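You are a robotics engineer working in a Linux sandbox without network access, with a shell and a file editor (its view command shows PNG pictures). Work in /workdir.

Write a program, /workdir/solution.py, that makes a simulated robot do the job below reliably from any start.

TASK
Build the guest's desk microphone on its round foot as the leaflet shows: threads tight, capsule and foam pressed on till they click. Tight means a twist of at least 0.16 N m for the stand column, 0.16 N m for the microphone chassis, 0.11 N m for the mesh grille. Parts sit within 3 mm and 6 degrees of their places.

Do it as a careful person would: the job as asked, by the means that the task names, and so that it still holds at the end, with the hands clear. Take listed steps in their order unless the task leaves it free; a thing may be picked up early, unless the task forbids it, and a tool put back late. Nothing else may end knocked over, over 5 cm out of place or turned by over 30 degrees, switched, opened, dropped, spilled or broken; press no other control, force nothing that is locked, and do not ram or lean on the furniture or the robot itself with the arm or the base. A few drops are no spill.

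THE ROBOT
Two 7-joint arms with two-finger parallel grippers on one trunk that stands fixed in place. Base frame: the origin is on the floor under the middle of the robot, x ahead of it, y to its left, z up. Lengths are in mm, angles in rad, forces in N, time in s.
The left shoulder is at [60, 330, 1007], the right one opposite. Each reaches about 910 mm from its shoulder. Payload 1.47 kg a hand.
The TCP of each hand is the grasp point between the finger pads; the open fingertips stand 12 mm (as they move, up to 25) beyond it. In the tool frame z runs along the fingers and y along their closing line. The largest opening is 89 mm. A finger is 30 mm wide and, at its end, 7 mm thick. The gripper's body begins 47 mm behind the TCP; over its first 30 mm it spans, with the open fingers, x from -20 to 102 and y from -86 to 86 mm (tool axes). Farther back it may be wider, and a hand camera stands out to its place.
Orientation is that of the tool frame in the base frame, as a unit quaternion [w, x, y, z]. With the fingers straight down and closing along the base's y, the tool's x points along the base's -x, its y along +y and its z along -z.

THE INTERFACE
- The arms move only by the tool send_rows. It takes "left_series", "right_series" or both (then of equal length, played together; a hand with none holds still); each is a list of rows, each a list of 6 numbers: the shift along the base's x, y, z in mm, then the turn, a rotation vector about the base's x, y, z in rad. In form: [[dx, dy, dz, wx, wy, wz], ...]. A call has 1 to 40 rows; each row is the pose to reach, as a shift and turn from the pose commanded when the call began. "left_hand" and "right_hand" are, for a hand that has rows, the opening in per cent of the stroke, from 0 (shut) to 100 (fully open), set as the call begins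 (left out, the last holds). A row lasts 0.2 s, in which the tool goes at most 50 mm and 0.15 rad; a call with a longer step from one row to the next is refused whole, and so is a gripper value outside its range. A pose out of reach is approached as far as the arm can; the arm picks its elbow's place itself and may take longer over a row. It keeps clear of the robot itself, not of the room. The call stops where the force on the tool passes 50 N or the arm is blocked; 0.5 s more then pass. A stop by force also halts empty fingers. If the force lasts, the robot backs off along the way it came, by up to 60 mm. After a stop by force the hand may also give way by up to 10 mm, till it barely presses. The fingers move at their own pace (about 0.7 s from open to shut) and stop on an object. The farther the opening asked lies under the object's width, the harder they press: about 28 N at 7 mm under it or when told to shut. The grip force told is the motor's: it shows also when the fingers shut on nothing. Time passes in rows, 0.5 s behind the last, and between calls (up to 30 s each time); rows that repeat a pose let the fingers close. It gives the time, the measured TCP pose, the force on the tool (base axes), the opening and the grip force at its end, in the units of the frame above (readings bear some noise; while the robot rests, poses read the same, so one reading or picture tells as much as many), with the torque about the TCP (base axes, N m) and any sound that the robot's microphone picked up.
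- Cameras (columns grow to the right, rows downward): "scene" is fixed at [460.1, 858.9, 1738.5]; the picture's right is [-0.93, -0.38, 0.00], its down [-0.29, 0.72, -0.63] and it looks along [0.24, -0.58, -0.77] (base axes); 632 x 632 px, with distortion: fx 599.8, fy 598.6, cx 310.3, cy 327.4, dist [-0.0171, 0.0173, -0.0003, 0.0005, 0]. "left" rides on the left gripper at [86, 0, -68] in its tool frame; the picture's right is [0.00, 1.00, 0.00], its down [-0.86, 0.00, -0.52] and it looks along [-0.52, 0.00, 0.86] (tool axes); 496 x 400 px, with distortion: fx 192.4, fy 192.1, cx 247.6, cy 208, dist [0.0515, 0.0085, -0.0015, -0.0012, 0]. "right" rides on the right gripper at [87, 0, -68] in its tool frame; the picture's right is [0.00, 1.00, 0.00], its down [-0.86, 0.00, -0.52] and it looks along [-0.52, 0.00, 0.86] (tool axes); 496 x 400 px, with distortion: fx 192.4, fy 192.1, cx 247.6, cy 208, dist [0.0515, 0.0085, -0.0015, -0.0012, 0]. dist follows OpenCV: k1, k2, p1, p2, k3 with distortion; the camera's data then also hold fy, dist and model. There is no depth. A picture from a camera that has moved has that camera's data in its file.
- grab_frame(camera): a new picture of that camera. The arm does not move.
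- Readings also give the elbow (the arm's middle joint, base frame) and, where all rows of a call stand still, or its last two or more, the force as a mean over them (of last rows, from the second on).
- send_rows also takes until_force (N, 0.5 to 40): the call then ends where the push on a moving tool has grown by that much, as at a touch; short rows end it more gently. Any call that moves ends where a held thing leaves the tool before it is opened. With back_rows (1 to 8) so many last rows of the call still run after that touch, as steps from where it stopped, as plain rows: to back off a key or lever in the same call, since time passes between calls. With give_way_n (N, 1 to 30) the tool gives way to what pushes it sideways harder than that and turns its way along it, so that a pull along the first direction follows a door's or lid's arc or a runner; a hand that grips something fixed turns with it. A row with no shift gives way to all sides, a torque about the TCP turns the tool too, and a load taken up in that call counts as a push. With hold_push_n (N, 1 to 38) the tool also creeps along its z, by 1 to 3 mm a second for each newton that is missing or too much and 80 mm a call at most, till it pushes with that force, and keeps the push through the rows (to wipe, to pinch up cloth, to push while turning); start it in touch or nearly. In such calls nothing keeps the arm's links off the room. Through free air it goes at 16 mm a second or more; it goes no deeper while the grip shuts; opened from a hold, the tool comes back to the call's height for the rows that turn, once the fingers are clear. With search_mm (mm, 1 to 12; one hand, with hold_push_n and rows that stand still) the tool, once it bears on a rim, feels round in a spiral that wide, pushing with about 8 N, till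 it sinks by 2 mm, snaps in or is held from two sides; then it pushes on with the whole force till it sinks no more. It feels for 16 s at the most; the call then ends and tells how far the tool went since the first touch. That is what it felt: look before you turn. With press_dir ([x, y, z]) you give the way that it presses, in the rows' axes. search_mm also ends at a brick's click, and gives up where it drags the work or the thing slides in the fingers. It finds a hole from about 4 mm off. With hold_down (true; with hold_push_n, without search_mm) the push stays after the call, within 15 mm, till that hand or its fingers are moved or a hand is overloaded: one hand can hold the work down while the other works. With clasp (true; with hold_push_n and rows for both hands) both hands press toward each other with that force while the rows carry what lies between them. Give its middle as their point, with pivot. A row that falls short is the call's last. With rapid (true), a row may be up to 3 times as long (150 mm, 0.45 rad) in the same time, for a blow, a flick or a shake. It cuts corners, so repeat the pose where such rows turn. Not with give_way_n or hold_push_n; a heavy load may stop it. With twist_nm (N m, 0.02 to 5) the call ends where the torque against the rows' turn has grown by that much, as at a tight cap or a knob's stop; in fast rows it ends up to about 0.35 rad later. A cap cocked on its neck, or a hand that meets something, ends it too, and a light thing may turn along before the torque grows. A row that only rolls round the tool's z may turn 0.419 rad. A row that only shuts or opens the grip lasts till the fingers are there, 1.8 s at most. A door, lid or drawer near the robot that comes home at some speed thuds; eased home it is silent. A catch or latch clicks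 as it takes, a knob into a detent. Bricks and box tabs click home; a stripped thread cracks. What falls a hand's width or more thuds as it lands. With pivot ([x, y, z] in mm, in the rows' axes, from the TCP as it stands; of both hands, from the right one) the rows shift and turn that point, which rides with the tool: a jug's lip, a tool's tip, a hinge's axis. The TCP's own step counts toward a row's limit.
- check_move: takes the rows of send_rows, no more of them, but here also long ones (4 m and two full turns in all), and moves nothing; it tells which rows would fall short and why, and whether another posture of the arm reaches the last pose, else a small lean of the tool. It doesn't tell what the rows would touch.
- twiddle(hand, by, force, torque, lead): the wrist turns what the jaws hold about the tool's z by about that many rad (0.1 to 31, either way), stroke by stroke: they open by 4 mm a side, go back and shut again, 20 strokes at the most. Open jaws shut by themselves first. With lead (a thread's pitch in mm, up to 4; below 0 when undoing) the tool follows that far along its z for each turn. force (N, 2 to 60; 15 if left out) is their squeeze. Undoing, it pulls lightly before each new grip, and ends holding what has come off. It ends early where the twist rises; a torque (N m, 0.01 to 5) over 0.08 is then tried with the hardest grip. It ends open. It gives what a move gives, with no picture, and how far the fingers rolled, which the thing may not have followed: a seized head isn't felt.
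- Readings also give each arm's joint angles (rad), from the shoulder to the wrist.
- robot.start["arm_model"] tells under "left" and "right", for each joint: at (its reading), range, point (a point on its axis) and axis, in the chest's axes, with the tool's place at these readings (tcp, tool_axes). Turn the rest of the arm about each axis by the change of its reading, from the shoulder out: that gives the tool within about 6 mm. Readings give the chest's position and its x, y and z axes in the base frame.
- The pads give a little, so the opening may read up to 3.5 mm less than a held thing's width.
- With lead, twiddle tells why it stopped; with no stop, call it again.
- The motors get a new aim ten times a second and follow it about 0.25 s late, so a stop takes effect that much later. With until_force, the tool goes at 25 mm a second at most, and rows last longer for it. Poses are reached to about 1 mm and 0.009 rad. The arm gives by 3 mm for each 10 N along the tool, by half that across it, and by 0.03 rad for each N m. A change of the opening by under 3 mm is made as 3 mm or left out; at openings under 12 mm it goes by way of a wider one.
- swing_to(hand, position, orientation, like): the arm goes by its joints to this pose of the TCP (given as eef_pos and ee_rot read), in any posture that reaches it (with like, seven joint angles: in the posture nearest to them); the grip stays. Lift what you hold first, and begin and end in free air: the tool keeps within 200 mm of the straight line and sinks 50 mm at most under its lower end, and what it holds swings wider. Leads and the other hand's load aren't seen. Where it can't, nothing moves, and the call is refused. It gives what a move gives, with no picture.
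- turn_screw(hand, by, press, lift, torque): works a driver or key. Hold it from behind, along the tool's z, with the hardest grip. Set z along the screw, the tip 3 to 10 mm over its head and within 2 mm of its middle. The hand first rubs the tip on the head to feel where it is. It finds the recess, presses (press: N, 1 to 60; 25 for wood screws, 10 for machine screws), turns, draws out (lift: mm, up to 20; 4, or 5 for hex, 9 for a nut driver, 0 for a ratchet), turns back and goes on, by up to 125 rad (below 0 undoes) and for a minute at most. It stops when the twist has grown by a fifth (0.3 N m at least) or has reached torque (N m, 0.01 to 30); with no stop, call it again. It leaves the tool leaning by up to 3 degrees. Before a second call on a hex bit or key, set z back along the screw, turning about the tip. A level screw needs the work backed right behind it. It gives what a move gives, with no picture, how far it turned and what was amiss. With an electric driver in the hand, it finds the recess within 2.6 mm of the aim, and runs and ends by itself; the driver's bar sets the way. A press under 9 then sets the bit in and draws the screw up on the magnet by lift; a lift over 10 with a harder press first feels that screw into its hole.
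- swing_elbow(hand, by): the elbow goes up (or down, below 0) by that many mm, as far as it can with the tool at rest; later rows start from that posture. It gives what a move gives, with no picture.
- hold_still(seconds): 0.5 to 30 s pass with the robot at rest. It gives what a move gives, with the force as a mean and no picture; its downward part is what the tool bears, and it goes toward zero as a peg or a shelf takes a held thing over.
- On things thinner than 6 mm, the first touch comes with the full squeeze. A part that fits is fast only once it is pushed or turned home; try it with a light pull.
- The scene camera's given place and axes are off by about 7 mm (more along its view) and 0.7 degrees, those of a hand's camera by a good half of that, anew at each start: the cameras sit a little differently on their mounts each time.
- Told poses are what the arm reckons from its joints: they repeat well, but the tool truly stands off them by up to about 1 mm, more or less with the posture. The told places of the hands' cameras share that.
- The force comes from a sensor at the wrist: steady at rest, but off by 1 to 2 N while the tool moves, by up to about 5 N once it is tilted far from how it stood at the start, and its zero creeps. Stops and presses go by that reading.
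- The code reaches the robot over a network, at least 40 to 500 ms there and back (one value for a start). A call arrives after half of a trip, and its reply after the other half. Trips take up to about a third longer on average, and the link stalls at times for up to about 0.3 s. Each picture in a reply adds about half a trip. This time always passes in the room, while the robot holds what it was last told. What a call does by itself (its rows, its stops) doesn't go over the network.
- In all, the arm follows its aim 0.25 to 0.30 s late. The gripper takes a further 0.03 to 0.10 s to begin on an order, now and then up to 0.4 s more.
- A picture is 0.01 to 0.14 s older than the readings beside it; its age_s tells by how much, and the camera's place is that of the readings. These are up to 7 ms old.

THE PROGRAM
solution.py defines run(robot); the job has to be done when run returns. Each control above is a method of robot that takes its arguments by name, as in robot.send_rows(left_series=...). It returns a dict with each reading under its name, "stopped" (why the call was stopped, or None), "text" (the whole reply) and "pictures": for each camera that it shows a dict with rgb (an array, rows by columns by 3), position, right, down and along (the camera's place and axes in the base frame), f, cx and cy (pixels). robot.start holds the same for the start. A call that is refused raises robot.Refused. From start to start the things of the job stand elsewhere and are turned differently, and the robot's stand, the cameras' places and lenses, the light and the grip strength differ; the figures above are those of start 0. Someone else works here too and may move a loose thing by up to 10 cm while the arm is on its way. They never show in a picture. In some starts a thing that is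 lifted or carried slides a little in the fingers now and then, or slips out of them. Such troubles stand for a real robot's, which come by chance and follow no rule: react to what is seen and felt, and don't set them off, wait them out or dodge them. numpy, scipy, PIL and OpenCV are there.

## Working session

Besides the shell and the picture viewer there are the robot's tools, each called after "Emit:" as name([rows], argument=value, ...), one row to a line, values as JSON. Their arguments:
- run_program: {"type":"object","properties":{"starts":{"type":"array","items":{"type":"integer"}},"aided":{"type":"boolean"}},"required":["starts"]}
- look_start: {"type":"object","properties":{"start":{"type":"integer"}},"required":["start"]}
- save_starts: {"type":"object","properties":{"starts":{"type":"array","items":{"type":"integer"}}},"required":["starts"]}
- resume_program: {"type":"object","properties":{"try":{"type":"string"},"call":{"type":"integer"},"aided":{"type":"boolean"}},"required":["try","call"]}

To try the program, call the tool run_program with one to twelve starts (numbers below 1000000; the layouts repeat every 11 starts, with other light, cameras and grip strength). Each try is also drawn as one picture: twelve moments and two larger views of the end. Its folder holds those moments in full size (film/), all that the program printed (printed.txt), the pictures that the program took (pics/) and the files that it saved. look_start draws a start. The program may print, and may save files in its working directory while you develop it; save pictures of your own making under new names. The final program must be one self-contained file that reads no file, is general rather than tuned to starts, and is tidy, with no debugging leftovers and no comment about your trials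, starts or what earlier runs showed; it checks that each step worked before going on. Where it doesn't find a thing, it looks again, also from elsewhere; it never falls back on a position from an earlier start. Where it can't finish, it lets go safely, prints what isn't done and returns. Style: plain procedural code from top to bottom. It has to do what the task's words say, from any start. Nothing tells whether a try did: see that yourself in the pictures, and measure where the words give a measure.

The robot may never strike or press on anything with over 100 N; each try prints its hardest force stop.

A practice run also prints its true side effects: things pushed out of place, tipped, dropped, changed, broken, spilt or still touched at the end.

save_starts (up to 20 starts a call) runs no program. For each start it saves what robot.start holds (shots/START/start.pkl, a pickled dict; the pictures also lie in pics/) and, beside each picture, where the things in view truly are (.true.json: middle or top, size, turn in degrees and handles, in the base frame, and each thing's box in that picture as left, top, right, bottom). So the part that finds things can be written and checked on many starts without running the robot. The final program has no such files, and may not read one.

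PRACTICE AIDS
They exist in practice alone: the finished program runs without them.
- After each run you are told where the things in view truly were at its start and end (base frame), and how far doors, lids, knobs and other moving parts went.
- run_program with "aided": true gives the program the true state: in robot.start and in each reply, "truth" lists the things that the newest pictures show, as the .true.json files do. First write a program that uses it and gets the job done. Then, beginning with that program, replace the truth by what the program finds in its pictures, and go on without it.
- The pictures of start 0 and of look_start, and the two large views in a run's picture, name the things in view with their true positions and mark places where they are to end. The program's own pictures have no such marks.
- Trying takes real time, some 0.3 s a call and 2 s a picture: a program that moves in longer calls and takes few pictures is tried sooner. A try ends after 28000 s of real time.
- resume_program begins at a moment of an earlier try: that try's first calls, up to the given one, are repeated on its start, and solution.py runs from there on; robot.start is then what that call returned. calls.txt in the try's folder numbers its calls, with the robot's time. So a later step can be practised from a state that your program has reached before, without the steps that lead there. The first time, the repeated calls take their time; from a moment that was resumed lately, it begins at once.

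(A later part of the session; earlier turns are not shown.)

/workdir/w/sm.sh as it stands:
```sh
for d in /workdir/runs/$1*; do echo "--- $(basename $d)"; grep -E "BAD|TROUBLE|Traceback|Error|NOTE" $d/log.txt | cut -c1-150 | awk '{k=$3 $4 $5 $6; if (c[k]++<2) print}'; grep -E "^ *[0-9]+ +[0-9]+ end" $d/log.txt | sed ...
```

Emit:
run_program(starts=[45,46,47,48,49,50], aided=true)

```text
start 45: the program ran to its end; ended at 791 s after 479 calls; force stops 0; side effects: none; picture: runs/024_start45/film.png
truly, at the start (base frame, mm): damper ring middle [569.0, 247.0, 759.0], turned -92.0 degrees; logo cube middle [575.0, 457.0, 772.0], turned -92.0 degrees; shock mount middle [669.0, 414.0, 775.0], turned -92.0 degrees; preamp board middle [591.0, -312.0, 781.0], turned -91.0 degrees; body sleeve middle [591.0, -212.0, 786.0], turned -91.0 degrees; pop screen middle [683.0, 236.0, 868.0], turned -92.0 degrees; stand column middle [572.0, 352.0, 795.0], turned -92.0 degrees; microphone chassis middle [593.0, -112.0, 798.0], turned -91.0 degrees; microphone capsule middle [693.0, -114.0, 769.0], turned -91.0 degrees; mesh grille middle [691.0, -214.0, 779.0], turned -91.0 degrees; foam windscreen middle [690.0, -314.0, 781.0], turned -91.0 degrees; music fader middle [580.0, -685.0, 788.0], slid to 0.0 (shut 0.0, open 60.0); host fader middle [640.0, -635.0, 788.0], slid to 60.0 (shut 0.0, open 60.0); guest fader middle [640.0, -585.0, 788.0], slid to 60.0 (shut 0.0, open 60.0); host mute button middle [672.0, -635.0, 783.0], slid to -0.0 (shut 0.0, open 2.0); jingle button middle [672.0, -685.0, 783.0], slid to -0.0 (shut 0.0, open 2.0)
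truly, at the end (base frame, mm): logo cube middle [669.0, 48.0, 798.0], turned -89.0 degrees; shock mount middle [669.0, 48.0, 863.0], turned -91.0 degrees; body sleeve middle [668.0, 48.0, 902.0], turned -96.0 degrees; pop screen middle [665.0, -12.0, 884.0], turned -90.0 degrees; stand column middle [669.0, 48.0, 821.0], turned -140.0 degrees; microphone chassis middle [669.0, 48.0, 894.0], turned -90.0 degrees; foam windscreen middle [669.0, 48.0, 967.0], turned -90.0 degrees; stand parts tray middle [627.0, 355.0, 762.0], turned -92.0 degrees; microphone parts tray middle [642.0, -213.0, 758.0], turned -91.0 degrees; guest fader middle [640.0, -585.0, 788.0], slid to 60.0 (shut 0.0, open 60.0); guest mute button middle [672.0, -585.0, 783.0], slid to -0.0 (shut 0.0, open 2.0); guest boom swivel middle [804.0, 221.0, 847.0], turned to -0.0 degrees (shut 0.0, open 40.0); host fader middle [640.0, -635.0, 788.0], slid to 60.0 (shut 0.0, open 60.0); guest gain knob middle [713.0, -585.0, 789.0], turned to 135.0 degrees (shut 0.0, open 270.0); music fader middle [580.0, -685.0, 788.0], slid to 0.0 (shut 0.0, open 60.0); round stand foot middle [669.0, 48.0, 772.0], turned -90.0 degrees
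truly, parts that move: music fader slides from 0 (shut) to 60 (open) mm: 0 at the start, 0 to 0 on the way, 0 at the end; host fader slides from 0 (shut) to 60 (open) mm: 60 at the start, 60 to 60 on the way, 60 at the end; guest fader slides from 0 (shut) to 60 (open) mm: 60 at the start, 60 to 60 on the way, 60 at the end; host mute button slides from 0 (shut) to 2 (open) mm: -0 at the start, -0 to -0 on the way, -0 at the end; jingle button slides from 0 (shut) to 2 (open) mm: -0 at the start, -0 to -0 on the way, -0 at the end; guest mute button slides from 0 (shut) to 2 (open) mm: -0 at the start, -0 to -0 on the way, -0 at the end; guest boom swivel turns from 0 (shut) to 40 (open) degrees: -0 at the start, -0 to -0 on the way, -0 at the end; host boom swivel turns from 0 (shut) to 40 (open) degrees: -0 at the start, -0 to -0 on the way, -0 at the end

start 46: the program ran to its end; ended at 940 s after 522 calls; force stops 0; side effects: none; picture: runs/024_start46/film.png
truly, at the start (base frame, mm): damper ring middle [534.0, 164.0, 759.0], turned -85.0 degrees; logo cube middle [516.0, 373.0, 772.0], turned -85.0 degrees; shock mount middle [614.0, 341.0, 775.0], turned -85.0 degrees; preamp board middle [524.0, -373.0, 781.0], turned -94.0 degrees; body sleeve middle [530.0, -274.0, 786.0], turned -94.0 degrees; pop screen middle [649.0, 166.0, 868.0], turned -85.0 degrees; stand column middle [525.0, 269.0, 795.0], turned -85.0 degrees; microphone chassis middle [538.0, -174.0, 798.0], turned -94.0 degrees; microphone capsule middle [638.0, -182.0, 769.0], turned -94.0 degrees; mesh grille middle [630.0, -281.0, 779.0], turned -94.0 degrees; foam windscreen middle [622.0, -381.0, 781.0], turned -94.0 degrees; stand parts tray middle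 [579.0, 278.0, 762.0], turned -85.0 degrees; round stand foot middle [620.0, 0.0, 772.0], turned -90.0 degrees; guest boom swivel middle [754.0, 171.0, 847.0], turned to -0.0 degrees (shut 0.0, open 40.0); microphone parts tray middle [580.0, -277.0, 758.0], turned -94.0 degrees; host boom swivel middle [764.0, -187.0, 847.0], turned to -0.0 degrees (shut 0.0, open 40.0)
truly, at the end (base frame, mm): damper ring middle [620.0, 0.0, 775.0], turned -25.0 degrees; logo cube middle [621.0, 1.0, 798.0], turned -90.0 degrees; shock mount middle [620.0, 0.0, 863.0], turned -91.0 degrees; body sleeve middle [620.0, 1.0, 902.0], turned -97.0 degrees; pop screen middle [620.0, -57.0, 884.0], turned -90.0 degrees; stand column middle [620.0, 1.0, 821.0], turned -126.0 degrees; microphone chassis middle [620.0, 1.0, 894.0], turned -90.0 degrees; foam windscreen middle [620.0, 1.0, 967.0], turned -91.0 degrees; microphone parts tray middle [582.0, -278.0, 758.0], turned -94.0 degrees; stand parts tray middle [579.0, 278.0, 762.0], turned -85.0 degrees; guest boom swivel middle [754.0, 171.0, 847.0], turned to -0.0 degrees (shut 0.0, open 40.0); host boom swivel middle [764.0, -187.0, 847.0], turned to -0.0 degrees (shut 0.0, open 40.0); binder clip middle [760.0, -290.0, 758.0], turned -70.0 degrees; guest fader middle [590.0, -635.0, 788.0], slid to 60.0 (shut 0.0, open 60.0); highlighter middle [752.0, 419.0, 758.0], turned 8.0 degrees; dial middle [630.0, 630.0, 798.0], turned to 0.0 degrees (shut 0.0, open 355.0)
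truly, parts that move: guest boom swivel turns from 0 (shut) to 40 (open) degrees: -0 at the start, -0 to -0 on the way, -0 at the end; host boom swivel turns from 0 (shut) to 40 (open) degrees: -0 at the start, -0 to -0 on the way, -0 at the end; dial turns from 0 (shut) to 355 (open) degrees: 0 at the start, 0 to 0 on the way, 0 at the end; guest fader slides from 0 (shut) to 60 (open) mm: 60 at the start, 60 to 60 on the way, 60 at the end; guest mute button slides from 0 (shut) to 2 (open) mm: -0 at the start, -0 to -0 on the way, -0 at the end

start 47: the program ran to its end; ended at 694 s after 449 calls; force stops 0; side effects: none; picture: runs/024_start47/film.png
truly, at the start (base frame, mm): damper ring middle [576.0, 193.0, 759.0], turned -94.0 degrees; logo cube middle [592.0, 402.0, 772.0], turned -94.0 degrees; shock mount middle [684.0, 355.0, 775.0], turned -94.0 degrees; preamp board middle [578.0, -397.0, 781.0], turned -84.0 degrees; body sleeve middle [566.0, -298.0, 786.0], turned -84.0 degrees; pop screen middle [690.0, 177.0, 868.0], turned -94.0 degrees; stand column middle [584.0, 298.0, 795.0], turned -94.0 degrees; microphone chassis middle [556.0, -198.0, 798.0], turned -84.0 degrees; microphone capsule middle [655.0, -188.0, 769.0], turned -84.0 degrees; mesh grille middle [666.0, -287.0, 779.0], turned -84.0 degrees; foam windscreen middle [676.0, -387.0, 781.0], turned -84.0 degrees; microphone parts tray middle [616.0, -293.0, 758.0], turned -84.0 degrees; round stand foot middle [670.0, 0.0, 772.0], turned -90.0 degrees; stand parts tray middle [639.0, 298.0, 762.0], turned -94.0 degrees; host boom swivel middle [814.0, -187.0, 847.0], turned to -0.0 degrees (shut 0.0, open 40.0); guest boom swivel middle [804.0, 171.0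, 847.0], turned to -0.0 degrees (shut 0.0, open 40.0)
truly, at the end (base frame, mm): damper ring middle [665.0, 0.0, 775.0], turned -33.0 degrees; logo cube middle [664.0, 0.0, 798.0], turned -90.0 degrees; shock mount middle [665.0, 0.0, 863.0], turned -89.0 degrees; body sleeve middle [665.0, 0.0, 902.0], turned -84.0 degrees; pop screen middle [665.0, -58.0, 884.0], turned -90.0 degrees; stand column middle [665.0, 0.0, 821.0], turned -134.0 degrees; microphone chassis middle [665.0, 0.0, 894.0], turned -91.0 degrees; foam windscreen middle [665.0, 0.0, 967.0], turned -83.0 degrees; microphone parts tray middle [617.0, -292.0, 758.0], turned -83.0 degrees; stand parts tray middle [639.0, 298.0, 762.0], turned -94.0 degrees; guest fader middle [640.0, -635.0, 788.0], slid to 60.0 (shut 0.0, open 60.0); guest boom swivel middle [804.0, 171.0, 847.0], turned to -0.0 degrees (shut 0.0, open 40.0); host boom swivel middle [814.0, -187.0, 847.0], turned to -0.0 degrees (shut 0.0, open 40.0); dial middle [680.0, 630.0, 798.0], turned to 0.0 degrees (shut 0.0, open 355.0); binder clip middle [810.0, -290.0, 758.0], turned -70.0 degrees; guest mute button middle [672.0, -635.0, 783.0], slid to -0.0 (shut 0.0, open 2.0)
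truly, parts that move: host boom swivel turns from 0 (shut) to 40 (open) degrees: -0 at the start, -0 to -0 on the way, -0 at the end; guest boom swivel turns from 0 (shut) to 40 (open) degrees: -0 at the start, -0 to -0 on the way, -0 at the end; dial turns from 0 (shut) to 355 (open) degrees: 0 at the start, 0 to 0 on the way, 0 at the end; guest fader slides from 0 (shut) to 60 (open) mm: 60 at the start, 60 to 60 on the way, 60 at the end; guest mute button slides from 0 (shut) to 2 (open) mm: -0 at the start, -0 to -0 on the way, -0 at the end; guest gain knob turns from 0 (shut) to 270 (open) degrees: 135 at the start, 135 to 135 on the way, 135 at the end

start 48: the program ran to its end; ended at 648 s after 433 calls; force stops 0; side effects: mic foam on the floor; picture: runs/024_start48/film.png
truly, at the start (base frame, mm): damper ring middle [635.0, 113.0, 759.0], turned -89.0 degrees; logo cube middle [633.0, 323.0, 772.0], turned -89.0 degrees; shock mount middle [728.0, 284.0, 775.0], turned -89.0 degrees; preamp board middle [611.0, -454.0, 781.0], turned -88.0 degrees; body sleeve middle [607.0, -354.0, 786.0], turned -88.0 degrees; pop screen middle [750.0, 107.0, 868.0], turned -89.0 degrees; stand column middle [634.0, 218.0, 795.0], turned -89.0 degrees; microphone chassis middle [603.0, -254.0, 798.0], turned -88.0 degrees; microphone capsule middle [703.0, -251.0, 769.0], turned -88.0 degrees; mesh grille middle [706.0, -351.0, 779.0], turned -88.0 degrees; foam windscreen middle [710.0, -451.0, 781.0], turned -88.0 degrees; microphone parts tray middle [656.0, -352.0, 758.0], turned -88.0 degrees; host boom swivel middle [864.0, -237.0, 847.0], turned to -0.0 degrees (shut 0.0, open 40.0); binder clip middle [860.0, -340.0, 758.0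], turned -70.0 degrees; stand parts tray middle [689.0, 224.0, 762.0], turned -89.0 degrees; guest fader middle [690.0, -685.0, 788.0], slid to 60.0 (shut 0.0, open 60.0)
truly, at the end (base frame, mm): damper ring middle [619.0, -52.0, 775.0], turned -33.0 degrees; logo cube middle [618.0, -52.0, 798.0], turned -92.0 degrees; shock mount middle [618.0, -51.0, 863.0], turned -91.0 degrees; body sleeve middle [619.0, -51.0, 902.0], turned -90.0 degrees; pop screen middle [750.0, 108.0, 868.0], turned -89.0 degrees; stand column middle [619.0, -51.0, 821.0], turned -135.0 degrees; microphone chassis middle [619.0, -51.0, 894.0], turned -91.0 degrees; mesh grille middle [619.0, -51.0, 959.0], turned -89.0 degrees; foam windscreen middle [490.0, -489.0, 29.0], turned -161.0 degrees; microphone parts tray middle [658.0, -352.0, 758.0], turned -88.0 degrees; stand parts tray middle [689.0, 224.0, 762.0], turned -89.0 degrees; round stand foot middle [619.0, -51.0, 772.0], turned -90.0 degrees; dial middle [730.0, 580.0, 798.0], turned to 0.0 degrees (shut 0.0, open 355.0)
truly, parts that move: host boom swivel turns from 0 (shut) to 40 (open) degrees: -0 at the start, -0 to -0 on the way, -0 at the end; guest fader slides from 0 (shut) to 60 (open) mm: 60 at the start, 60 to 60 on the way, 60 at the end; dial turns from 0 (shut) to 355 (open) degrees: 0 at the start, 0 to 0 on the way, 0 at the end; guest boom swivel turns from 0 (shut) to 40 (open) degrees: -0 at the start, -0 to -0 on the way, -0 at the end; guest mute button slides from 0 (shut) to 2 (open) mm: -0 at the start, -0 to -0 on the way, -0 at the end

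start 49: the program ran to its end; ended at 731 s after 439 calls; force stops 0; side effects: mic foam on the floor; picture: runs/024_start49/film.png
truly, at the start (base frame, mm): damper ring middle [614.0, 232.0, 759.0], turned -88.0 degrees; logo cube middle [607.0, 442.0, 772.0], turned -88.0 degrees; shock mount middle [703.0, 405.0, 775.0], turned -88.0 degrees; preamp board middle [634.0, -333.0, 781.0], turned -93.0 degrees; body sleeve middle [638.0, -233.0, 786.0], turned -93.0 degrees; pop screen middle [729.0, 229.0, 868.0], turned -88.0 degrees; stand column middle [610.0, 337.0, 795.0], turned -88.0 degrees; microphone chassis middle [643.0, -134.0, 798.0], turned -93.0 degrees; microphone capsule middle [743.0, -139.0, 769.0], turned -93.0 degrees; mesh grille middle [738.0, -239.0, 779.0], turned -93.0 degrees; foam windscreen middle [732.0, -339.0, 781.0], turned -93.0 degrees; music fader middle [630.0, -685.0, 788.0], slid to 0.0 (shut 0.0, open 60.0); host fader middle [690.0, -635.0, 788.0], slid to 60.0 (shut 0.0, open 60.0); guest fader middle [690.0, -585.0, 788.0], slid to 60.0 (shut 0.0, open 60.0); host mute button middle [722.0, -635.0, 783.0], slid to -0.0 (shut 0.0, open 2.0); jingle button middle [722.0, -685.0, 783.0], slid to -0.0 (shut 0.0, open 2.0)
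truly, at the end (base frame, mm): logo cube middle [591.0, 49.0, 798.0], turned -90.0 degrees; shock mount middle [590.0, 48.0, 863.0], turned -90.0 degrees; body sleeve middle [591.0, 48.0, 902.0], turned -95.0 degrees; pop screen middle [729.0, 230.0, 868.0], turned -88.0 degrees; stand column middle [591.0, 49.0, 821.0], turned -134.0 degrees; microphone chassis middle [591.0, 49.0, 894.0], turned -90.0 degrees; mesh grille middle [591.0, 49.0, 959.0], turned -111.0 degrees; foam windscreen middle [359.0, -110.0, 27.0], turned 124.0 degrees; stand parts tray middle [665.0, 344.0, 762.0], turned -88.0 degrees; microphone parts tray middle [690.0, -236.0, 758.0], turned -93.0 degrees; round stand foot middle [591.0, 49.0, 772.0], turned -91.0 degrees; guest fader middle [690.0, -585.0, 788.0], slid to 60.0 (shut 0.0, open 60.0); guest mute button middle [722.0, -585.0, 783.0], slid to -0.0 (shut 0.0, open 2.0)
truly, parts that move: music fader slides from 0 (shut) to 60 (open) mm: 0 at the start, 0 to 0 on the way, 0 at the end; host fader slides from 0 (shut) to 60 (open) mm: 60 at the start, 60 to 60 on the way, 60 at the end; guest fader slides from 0 (shut) to 60 (open) mm: 60 at the start, 60 to 60 on the way, 60 at the end; host mute button slides from 0 (shut) to 2 (open) mm: -0 at the start, -0 to -0 on the way, -0 at the end; jingle button slides from 0 (shut) to 2 (open) mm: -0 at the start, -0 to -0 on the way, -0 at the end; guest mute button slides from 0 (shut) to 2 (open) mm: -0 at the start, -0 to -0 on the way, -0 at the end; guest boom swivel turns from 0 (shut) to 40 (open) degrees: -0 at the start, -0 to -0 on the way, -0 at the end; host boom swivel turns from 0 (shut) to 40 (open) degrees: -0 at the start, -0 to -0 on the way, -0 at the end

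start 50: the program ran to its end; ended at 722 s after 458 calls; force stops 0; side effects: none; picture: runs/024_start50/film.png
truly, at the start (base frame, mm): damper ring middle [570.0, 209.0, 759.0], turned -86.0 degrees; logo cube middle [555.0, 419.0, 772.0], turned -86.0 degrees; shock mount middle [653.0, 386.0, 775.0], turned -86.0 degrees; preamp board middle [563.0, -330.0, 781.0], turned -88.0 degrees; body sleeve middle [558.0, -230.0, 786.0], turned -88.0 degrees; pop screen middle [685.0, 211.0, 868.0], turned -86.0 degrees; stand column middle [563.0, 314.0, 795.0], turned -86.0 degrees; microphone chassis middle [554.0, -130.0, 798.0], turned -88.0 degrees; microphone capsule middle [654.0, -126.0, 769.0], turned -88.0 degrees; mesh grille middle [658.0, -226.0, 779.0], turned -88.0 degrees; foam windscreen middle [662.0, -326.0, 781.0], turned -88.0 degrees; microphone parts tray middle [608.0, -228.0, 758.0], turned -88.0 degrees; round stand foot middle [670.0, 50.0, 772.0], turned -90.0 degrees; host boom swivel middle [814.0, -137.0, 847.0], turned to -0.0 degrees (shut 0.0, open 40.0); mug middle [610.0, 830.0, 797.0], turned 110.0 degrees; dial middle [680.0, 680.0, 798.0], turned to 0.0 degrees (shut 0.0, open 355.0)
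truly, at the end (base frame, mm): logo cube middle [667.0, 56.0, 798.0], turned -91.0 degrees; shock mount middle [667.0, 57.0, 863.0], turned -92.0 degrees; body sleeve middle [667.0, 56.0, 902.0], turned -89.0 degrees; pop screen middle [667.0, -4.0, 884.0], turned -90.0 degrees; stand column middle [667.0, 56.0, 821.0], turned -131.0 degrees; microphone chassis middle [667.0, 56.0, 894.0], turned -90.0 degrees; foam windscreen middle [667.0, 56.0, 967.0], turned -87.0 degrees; stand parts tray middle [617.0, 323.0, 762.0], turned -86.0 degrees; microphone parts tray middle [610.0, -228.0, 758.0], turned -87.0 degrees; guest fader middle [640.0, -585.0, 788.0], slid to 60.0 (shut 0.0, open 60.0); guest mute button middle [672.0, -585.0, 783.0], slid to -0.0 (shut 0.0, open 2.0); guest boom swivel middle [804.0, 221.0, 847.0], turned to -0.0 degrees (shut 0.0, open 40.0); host fader middle [640.0, -635.0, 788.0], slid to 60.0 (shut 0.0, open 60.0); round stand foot middle [667.0, 56.0, 772.0], turned -90.0 degrees; guest gain knob middle [713.0, -585.0, 789.0], turned to 135.0 degrees (shut 0.0, open 270.0); music fader middle [580.0, -685.0, 788.0], slid to 0.0 (shut 0.0, open 60.0)
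truly, parts that move: host boom swivel turns from 0 (shut) to 40 (open) degrees: -0 at the start, -0 to -0 on the way, -0 at the end; dial turns from 0 (shut) to 355 (open) degrees: 0 at the start, 0 to 0 on the way, 0 at the end; guest boom swivel turns from 0 (shut) to 40 (open) degrees: -0 at the start, -0 to -0 on the way, -0 at the end; guest fader slides from 0 (shut) to 60 (open) mm: 60 at the start, 60 to 60 on the way, 60 at the end; guest mute button slides from 0 (shut) to 2 (open) mm: -0 at the start, -0 to -0 on the way, -0 at the end; host fader slides from 0 (shut) to 60 (open) mm: 60 at the start, 60 to 60 on the way, 60 at the end; guest gain knob turns from 0 (shut) to 270 (open) degrees: 135 at the start, 135 to 135 on the way, 135 at the end; music fader slides from 0 (shut) to 60 (open) mm: 0 at the start, 0 to 0 on the way, 0 at the end
```

```bash
cd /workdir; sh w/sm.sh 024
```

```text
--- 024_start45
 328   548 find grille [52, 53] 0.34 [-2.6  2.2 -0.3  0. ] BAD
 479   791 end foot 669 48 z750 y-90 ring z770 column z780 y-140 cube z780 y-89 mount z842 y-91 chassis z850 y-90 board -1 0 z876 y-90 sleeve -1 0 z870 capsule z932 grille z934 foam z940 screen -4 -60 z769 y-90 t2 cpu 94
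--- 024_start46
 251   476 find board [40, 41] 0.28 [ 1.3  3.3 -0.   2.5] BAD
 522   940 end foot 620 1 z750 y-90 ring 0 -1 z770 column z780 y-126 cube 1 0 z780 y-90 mount 0 -1 z842 y-91 chassis z850 y-90 board z876 y-90 sleeve z870 capsule z932 grille z934 foam z940 screen 0 -58 z770 y-90 t1 cpu 93
--- 024_start47
 185   301 find chassis [35] 0.4 [-0.8  0.4  0.1 -7.1] BAD
 449   694 end foot 665 0 z750 y-89 ring z770 column z780 y-134 cube -1 0 z780 y-90 mount z842 y-89 chassis z850 y-91 board z876 y-91 sleeve z870 capsule z932 grille z934 foam z940 screen 0 -58 z770 y-90 t1 cpu 88
--- 024_start48
  21    33 find capsule [4, 5, 6, 7] 0.3 [12.5 -0.5  0.1  0. ] BAD
 176   293 find chassis [35] 0.34 [  1.    0.6   0.1 -12.2] BAD
 391   594 TROUBLE The foam: it slipped out of the fingers. <foam 92 -399 z762 y-88 t0>
 403   607 find foam [57, 58, 59, 60] 0.0 [nan nan nan nan] BAD
 403   607 find foam [57, 58, 59, 60] 0.01 [369.9 -54.3 748.    0. ] BAD
 416   622 find foam [62, 63, 64, 65] 0.0 [nan nan nan nan] BAD
 416   622 find foam [62, 63, 64, 65] 0.01 [331.  -52.8 748.    0. ] BAD
 429   641 find foam [67, 68, 69, 70] 0.0 [nan nan nan nan] BAD
 429   641 find foam [67, 68, 69, 70] 0.02 [370.3 -57.9 748.    0. ] BAD
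 429   641 TROUBLE Stopped: the foam is not to be seen standing anywhere. Not fitted: foam, screen. <foam -129 -438 z-13 y-161 t89>
 433   648 end foot 619 -51 z750 y-90 ring 0 -1 z770 column z780 y-135 cube -1 -1 z780 y-92 mount -1 0 z842 y-91 chassis z850 y-91 board 0 1 z876 y-91 sleeve z870 capsule z932 grille z934 foam -129 -438 z-13 t89 screen 131 159 z754 y-89 t2 cpu 87
--- 024_start49
 259   446 find board [40] 0.21 [-1.7 -2.5 -0.   4.2] BAD
 397   667 TROUBLE The foam: it slipped out of the fingers. <foam 144 -388 z767 y-93 t0>
 409   684 find foam [58, 59, 60, 61] 0.0 [nan nan nan nan] BAD
 409   684 find foam [58, 59, 60, 61] 0.01 [ 464.4 -334.7  750.     0. ] BAD
 422   702 find foam [63, 64, 65, 66] 0.0 [nan nan nan nan] BAD
 422   702 find foam [63, 64, 65, 66] 0.0 [ 466.5 -334.1  750.     0. ] BAD
 435   724 find foam [68, 69, 70, 71] 0.0 [nan nan nan nan] BAD
 435   724 find foam [68, 69, 70, 71] 0.01 [ 502.7 -335.4  750.     0. ] BAD
 435   724 TROUBLE Stopped: the foam is not to be seen standing anywhere. Not fitted: foam, screen. <foam -232 -159 z0 y124 t0>
 439   730 end foot 591 49 z750 y-91 ring 0 1 z770 column z780 y-134 cube z780 y-90 mount -1 -1 z842 y-90 chassis z850 y-90 board -1 0 z876 y-90 sleeve 0 -1 z870 capsule z932 grille z934 foam -232 -159 z0 screen 138 181 z754 y-88 t2 cpu 89
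--- 024_start50
  21    31 find board [4, 5, 6, 7] 0.06 [205.6 -48.1  -4.   37.2] BAD
  49    86 find board [4, 5, 6, 7] 0.07 [210.1 -49.4  -4.1  37.8] BAD
 458   722 end foot 667 56 z750 y-90 ring 1 0 z770 column z780 y-131 cube z780 y-91 mount 0 1 z842 y-92 chassis z850 y-90 board z876 y-90 sleeve z870 capsule z932 grille z934 foam z940 screen 0 -60 z770 y-90 cpu 91
```

```bash
cd /workdir; ls; ls runs | tail -30; wc -l src/*
```

```text
mk.sh
pics
runs
shots
solution.py
src
src_v1
src_v2
start0
w
019_start42
019_start43
019_start44
020_start35
020_start36
020_start37
020_start40
020_start41
020_start42
020_start44
021_start35
021_start36
021_start37
021_start38
022_start34
022_start35
022_start36
022_start37
022_start38
023_start34
023_start35
023_start36
023_start37
023_start38
024_start45
024_start46
024_start47
024_start48
024_start49
024_start50
   72 src/d.py
  142 src/f.py
  285 src/m.py
  641 src/s.py
  197 src/v.py
   99 src/x1.py
 1436 total
```

```bash
cd /workdir; cat src/m.py
```

```text
"""Builds the guest's desk microphone on its round foot.

Lengths are in mm and angles in rad. A hand's pose is (x, y, z, yaw, pitch). A thing's place is
(axes, origin), with the origin in the middle of its underside.
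"""
import re

import cv2
import numpy as np
from scipy.spatial.transform import Rotation

SIDE = {'left': 1, 'right': -1}
SHOULDER = {hand: np.array([60., 330. * side, 1007.]) for hand, side in SIDE.items()}
DESK, TRAY, FOOT_TOP = 750., 754., 770.
UP = np.array([0., 0., 1.])

# The parts in the leaflet's order. 'grip' is the TCP's height over the part's underside, 'held' and 'clear' are
# the openings on the part and off it. The underside meets the work at 'mouth', is known to have gone in below
# 'entered', comes to rest at 'touch' and ends at 'seat'.
COLUMNS = 'hand radius height grip held clear mouth entered touch seat'.split()
PART = {name: dict(zip(COLUMNS, row)) for name, row in dict(
    ring=('left', 21, 10, 25, 40, 62, 795, 783, 770, 770),
    column=('left', 12, 82, 58, 24, 50, 795, 789, 784, 780),
    cube=('left', 37, 36, 44, 52, 76, 862, 792, 780, 780),
    mount=('left', 50, 42, 49, 36, 14, 862, 852, 842, 842),
    chassis=('right', 24, 88, 76, 39, 62, 862, 857.5, 853, 850),
    board=('right', 17, 54, 64, 2.3, 26, 938, 920, 905, 876),
    sleeve=('right', 24, 64, 61, 48, 70, 938, 873, 870, 870),
    capsule=('right', 18, 30, 42, 31.5, 56, 941, 935.5, 933, 932),
    grille=('right', 24, 50, 38, 47.5, 70, 962, 940.5, 937, 934),
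    foam=('right', 30, 54, 41, 56, 82, 984, 955, 940, 940),
    screen=('left', 38, 228, 215, 9, 17, 792, 778, 770, 770)).items()}

state = {}


class Trouble(Exception):
    """A step did not go as it should."""


# Shapes

def turned(vector):
    return cv2.Rodrigues(np.asarray(vector, float))[0]


def wrap(angle, period=2 * np.pi):
    return (angle + period / 2) % period - period / 2


def drum(radius, bottom, top, bore=0., top_radius=None, at=(0, 0, 0), turn=(0, 0, 0)):
    return dict(radii=(radius, top_radius or radius), bore=bore, low=np.array([-1e3, -1e3, bottom]),
                high=np.array([1e3, 1e3, top]), at=np.array(at, float), turn=turned(turn))


def block(low, high, yaw=0.):
    return dict(low=np.minimum(low, high) * 1., high=np.maximum(low, high) * 1., at=np.zeros(3), turn=turned((0, 0, yaw)))


QUARTERS = np.arange(4) * np.pi / 2
CORDS = [block((21, 19 * side, 35.5), (41, 22 * side, 38.5), a + .448 * side) for a in QUARTERS for side in (1, -1)]
SHAPE = dict(
    tray=[block((-160, -110, 0), (160, 110, 8))],
    foot=[drum(78, 0, 16), drum(78, 16, 20, top_radius=73.2), drum(4.3, 20, 44.5), block((53, -10.4, 20), (67.2, 10.4, 39.5))],
    ring=[drum(20.8, 0, 10, bore=5.3)],
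    column=[drum(11.4, 0, 62.7), drum(4, 62.7, 81.7)],
    cube=[block((-26, -26, 0), (26, 26, 36)), drum(12.8, 0, 36)],
    mount=[drum(50, 30, 42, bore=46.3), drum(28.5, 33.5, 41, bore=26), drum(13.4, 0, 9), *CORDS,
           *[block((13.4, -3.8, 0), (50, 3.8, 3), a) for a in QUARTERS + np.pi / 4],
           *[block((47, -3.8, 3), (50, 3.8, 30), a) for a in QUARTERS + np.pi / 4]],
    chassis=[drum(24, 0, 20), drum(20.7, 20, 26), *[block((13.6, -5.5, 26), (19.3, 5.5, 85), a) for a in (0, np.pi)]],
    board=[block((-15.5, -1, 0), (15.5, 1, 54))],
    sleeve=[drum(24, 0, 63.5, bore=21)],
    capsule=[drum(18.2, 6, 14.3), drum(15.8, 14.3, 29)],
    grille=[drum(23.7, 0, 7), drum(23.3, 7, 45.3), drum(23.3, 45.3, 49.5, top_radius=21)],
    foam=[drum(29.2, 0, 46.5)],
    screen=[block((-3, -5, 0), (3, 5, 22)), drum(6.7, 22, 50), drum(3, 50, 152),
            drum(38, -4.5, 4.5, at=(0, 0, 190), turn=(0, np.pi / 2, 0))])
SHAPE['socket'] = SHAPE['foot'][3:]


def standing(x, y, yaw=0., level=TRAY):
    return turned((0, 0, yaw)), np.array([x, y, level], float)


def shifted(place, shift=(0, 0, 0), turn=(0, 0, 0)):
    """A place moved and turned in its own axes."""
    return place[0] @ turned(turn), place[1] + place[0] @ shift


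def heading(place):
    return np.arctan2(place[0][1, 0], place[0][0, 0])


def seat(name):
    """Where a part belongs."""
    return shifted(state['foot'], (60 * (name == 'screen'), 0, PART[name]['seat'] - DESK), state['spin'].get(name, 0) * UP)


def things(*skipped):
    """The shapes and places of what is known to stand on the desk."""
    places = {'foot': state['foot'], **state['loose'], **{name: seat(name) for name in state['built']}}
    return [(SHAPE[name], place) for name, place in places.items() if place and name not in skipped]


def distance(solids, place, points):
    """How near the nearest of the points comes to a thing."""
    gaps = []
    for solid in solids:
        local = ((points - place[1]) @ place[0] - solid['at']) @ solid['turn']
        beyond = np.maximum(solid['low'] - local, local - solid['high'])
        if 'radii' in solid:
            beyond[..., 0] = np.hypot(local[..., 0], local[..., 1]) - max(solid['radii'])
        gaps.append((beyond.clip(0) ** 2).sum(-1))
    return np.sqrt(np.min(gaps, 0))


# Moving

def tool_axes(yaw, pitch=0.):
    """Fingers down, the camera toward yaw, the fingers swung toward the camera's side by pitch."""
    c, s, cp, sp = np.cos(yaw), np.sin(yaw), np.cos(pitch), np.sin(pitch)
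    return np.array([[c * cp, s, c * sp], [s * cp, -c, s * sp], [sp, 0, -cp]])


def tcp(hand):
    return np.array(state['reply'][hand + '_eef_pos'], float)


def axes(hand):
    return Rotation.from_quat(np.roll(state['reply'][hand + '_ee_rot'], -1)).as_matrix()


def width(hand):
    return state['reply'][hand + '_grip_width']


def push(hand):
    return state['reply'][hand + '_ft_force'][2]


def fingertip(opening):
    """How far the fingertips stand beyond the TCP."""
    return np.interp(opening, [0, 30, 48, 59, 75, 89], [24.5, 24, 22.8, 21, 17, 12])


def outward(hand, spot):
    return np.arctan2(spot[1] - SHOULDER[hand][1], spot[0] - SHOULDER[hand][0])


def pose(hand):
    spot, turn = tcp(hand), axes(hand)
    ahead = outward(hand, spot)
    yaw = ahead + wrap(np.arctan2(turn[0, 1], -turn[1, 1]) - ahead)
    return np.r_[spot, yaw, np.arctan2(turn[2, 0], -turn[2, 2])]


def moved(goal, shift):
    return np.r_[goal[:3] + shift, goal[3:]]


def reachable(hand, goal, stretch=637., twist=2.65):
    along = tool_axes(*goal[3:])[:, 2]
    wrist = np.asarray(goal[:3]) - 247 * along - SHOULDER[hand]
    axial = wrist @ along
    return (np.hypot(axial, np.linalg.norm(wrist - axial * along) - 76) < stretch
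            and abs(goal[3] - outward(hand, goal)) < twist)


def least_pitch(hand, spot, yaw, pitches=(0, .15, .3, .45, .6)):
    return next((pitch for pitch in pitches if reachable(hand, [*spot, yaw, pitch])), pitches[-1])


def send(hand, rows, opening=None, **options):
    """Sends rows; a stop that was not asked for is a trouble."""
    asked = bool(options)
    if opening is not None:
        options[hand + '_hand'] = float(np.clip(opening / .89, 0, 100))
    options[hand + '_series'] = np.asarray(rows, float).tolist()
    reply = state['reply'] = state['robot'].send_rows(**options)
    for sound in re.findall('snap|click|pop', ' '.join(re.findall('heard:.*', reply['text']))):
        state['clicked'] = sound != 'pop'
    if 'left the tool' in (reply['stopped'] or ''):
        if state['held']:
            state['held'] = None
            raise Trouble('it slipped out of the fingers')
    elif reply['stopped'] and not asked:
        raise Trouble(reply['stopped'])
    if 'out of reach' in reply['text']:
        raise Trouble('the arm fell short of its goal')
    return reply


def between(start, goals, step, turn):
    poses = []
    for goal in np.atleast_2d(np.asarray(goals, float)):
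        change = goal - start
        count = int(np.ceil(max(1e-3, np.linalg.norm(change[:3]) / step, np.linalg.norm(change[3:]) / turn)))
        poses += [start + change * (k + 1) / count for k in range(count)]
        start = goal
    return poses


def move(hand, goals, opening=None, step=40., **options):
    """Goes through the poses in straight lines, and tells whether it was stopped."""
    poses = between(pose(hand), goals, step, .135)
    for first in range(0, len(poses), 38):
        rows = [np.zeros(6)]
        for goal in between(pose(hand), poses[first:first + 38], 48, .14)[:40]:
            turn = Rotation.from_matrix(tool_axes(*goal[3:]) @ axes(hand).T).as_rotvec()
            if np.linalg.norm(turn - rows[-1][3:]) > np.pi:
                turn *= 1 - 2 * np.pi / np.linalg.norm(turn)
            rows.append(np.r_[goal[:3] - tcp(hand), turn])
        if send(hand, rows[1:], opening, **options)['stopped']:
            return True
    return False


def nudge(hand, shift, step=15., **options):
    """Shifts the commanded pose, and tells whether it was stopped."""
    count = int(np.linalg.norm(shift) // step) + 1
    return bool(send(hand, np.outer(np.arange(1, count + 1) / count, np.r_[shift, 0, 0, 0]), **options)['stopped'])


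def grip(hand, opening):
    send(hand, [np.zeros(6)], opening)


def roll(hand, angle, sink=0., step=.39, **options):
    """Turns the upright hand about its own axis, anticlockwise seen from above, and tells whether it was stopped."""
    count = int(abs(angle) // step) + 1
    return bool(send(hand, np.outer(np.arange(1, count + 1) / count, [0, 0, -sink, 0, 0, angle]), **options)['stopped'])


def hand_spheres(opening):
    """The hand as spheres in its own axes: x, y, z, radius."""
    spheres = [(60, 0, -85, 18), (95, 0, -82, 19), (-42, 0, -100, 20), (0, 0, -190, 42), (0, 0, -240, 45)]
    for side in (1, -1):
        spheres += [(x, side * (opening / 2 + 5), z, 7) for x in (-9, 9) for z in (17, 2, -13)]
        spheres += [(0, side * (opening / 2 + 18), -30, 15), (0, side * (38 + .42 * opening), -58, 16),
                    (0, side * 20, -68, 24), (0, side * 24, -100, 30), (0, side * 16, -145, 38)]
    return np.array(spheres, float)


def clearance(poses, spheres, *skipped):
    """The least gap, over these poses, to the known things and to all that stands behind the trays."""
    centres = np.array([p[:3] + spheres[:, :3] @ tool_axes(*p[3:]).T for p in poses])
    behind = np.hypot((state['far'] - centres[..., 0]).clip(0), (centres[..., 2] - 930).clip(0))
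    gaps = [behind] + [distance(solids, place, centres) for solids, place in things(*skipped)]
    return (np.min(gaps, 0) - spheres[:, 3]).min()


def route(hand, goal, spheres):
    """The shortest of some simple ways to a pose that keeps clear of the things; else the clearest."""
    start, ways = pose(hand), []
    for level in [start[2], start[2] + 30, *np.arange(goal[2], 1080, 30)]:
        first, last = np.r_[start[:2], level, start[3:]], np.r_[goal[:2], level, goal[3:]]
        ways += [[last], [first, last]]
        for lane in min(start[0], goal[0]) - np.array([0, 50, 100, 160]):
            ways.append([first, np.r_[lane, first[1:]], np.r_[lane, last[1:]], last])
            ways.append([np.r_[lane, first[1:]], np.r_[lane, last[1:]], last])
    ways = [[b for a, b in zip([start] + way, way + [goal]) if np.abs(a - b).max() > .01] or [goal] for way in ways]
    ways = [way for way in ways if all(reachable(hand, p, 645, 2.9) for p in way[:-1])] + [[goal]]
    ways.sort(key=lambda way: len(between(start, way, 10, .035)))
    wanted = min(20., clearance([start, goal], spheres) - 1)
    gaps = []
    for way in ways:
        gaps.append(clearance(between(start, way, 15, .14), spheres))
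        if gaps[-1] >= wanted:
            break
    return ways[np.argmax(gaps)]


def travel(hand, goal, opening=None):
    """Goes to a pose, round the things in the way."""
    spheres = hand_spheres(max(opening or 0, width(hand)))
    if state['held'] and state['held']['hand'] == hand:
        part, (turn, origin) = PART[state['held']['name']], state['held']['place']
        rim = [(part['radius'] * np.cos(a), part['radius'] * np.sin(a), z) for a in np.arange(12) * np.pi / 6 for z in (0, part['height'])]
        spheres = np.r_[spheres, np.c_[rim @ turn.T + origin, np.full(24, 2)]]
    move(hand, route(hand, np.asarray(goal, float), spheres), opening, 25 if state['held'] else 40)


def withdraw(hand):
    travel(hand, [430, 330 * SIDE[hand], 1000, 0, .2])
```

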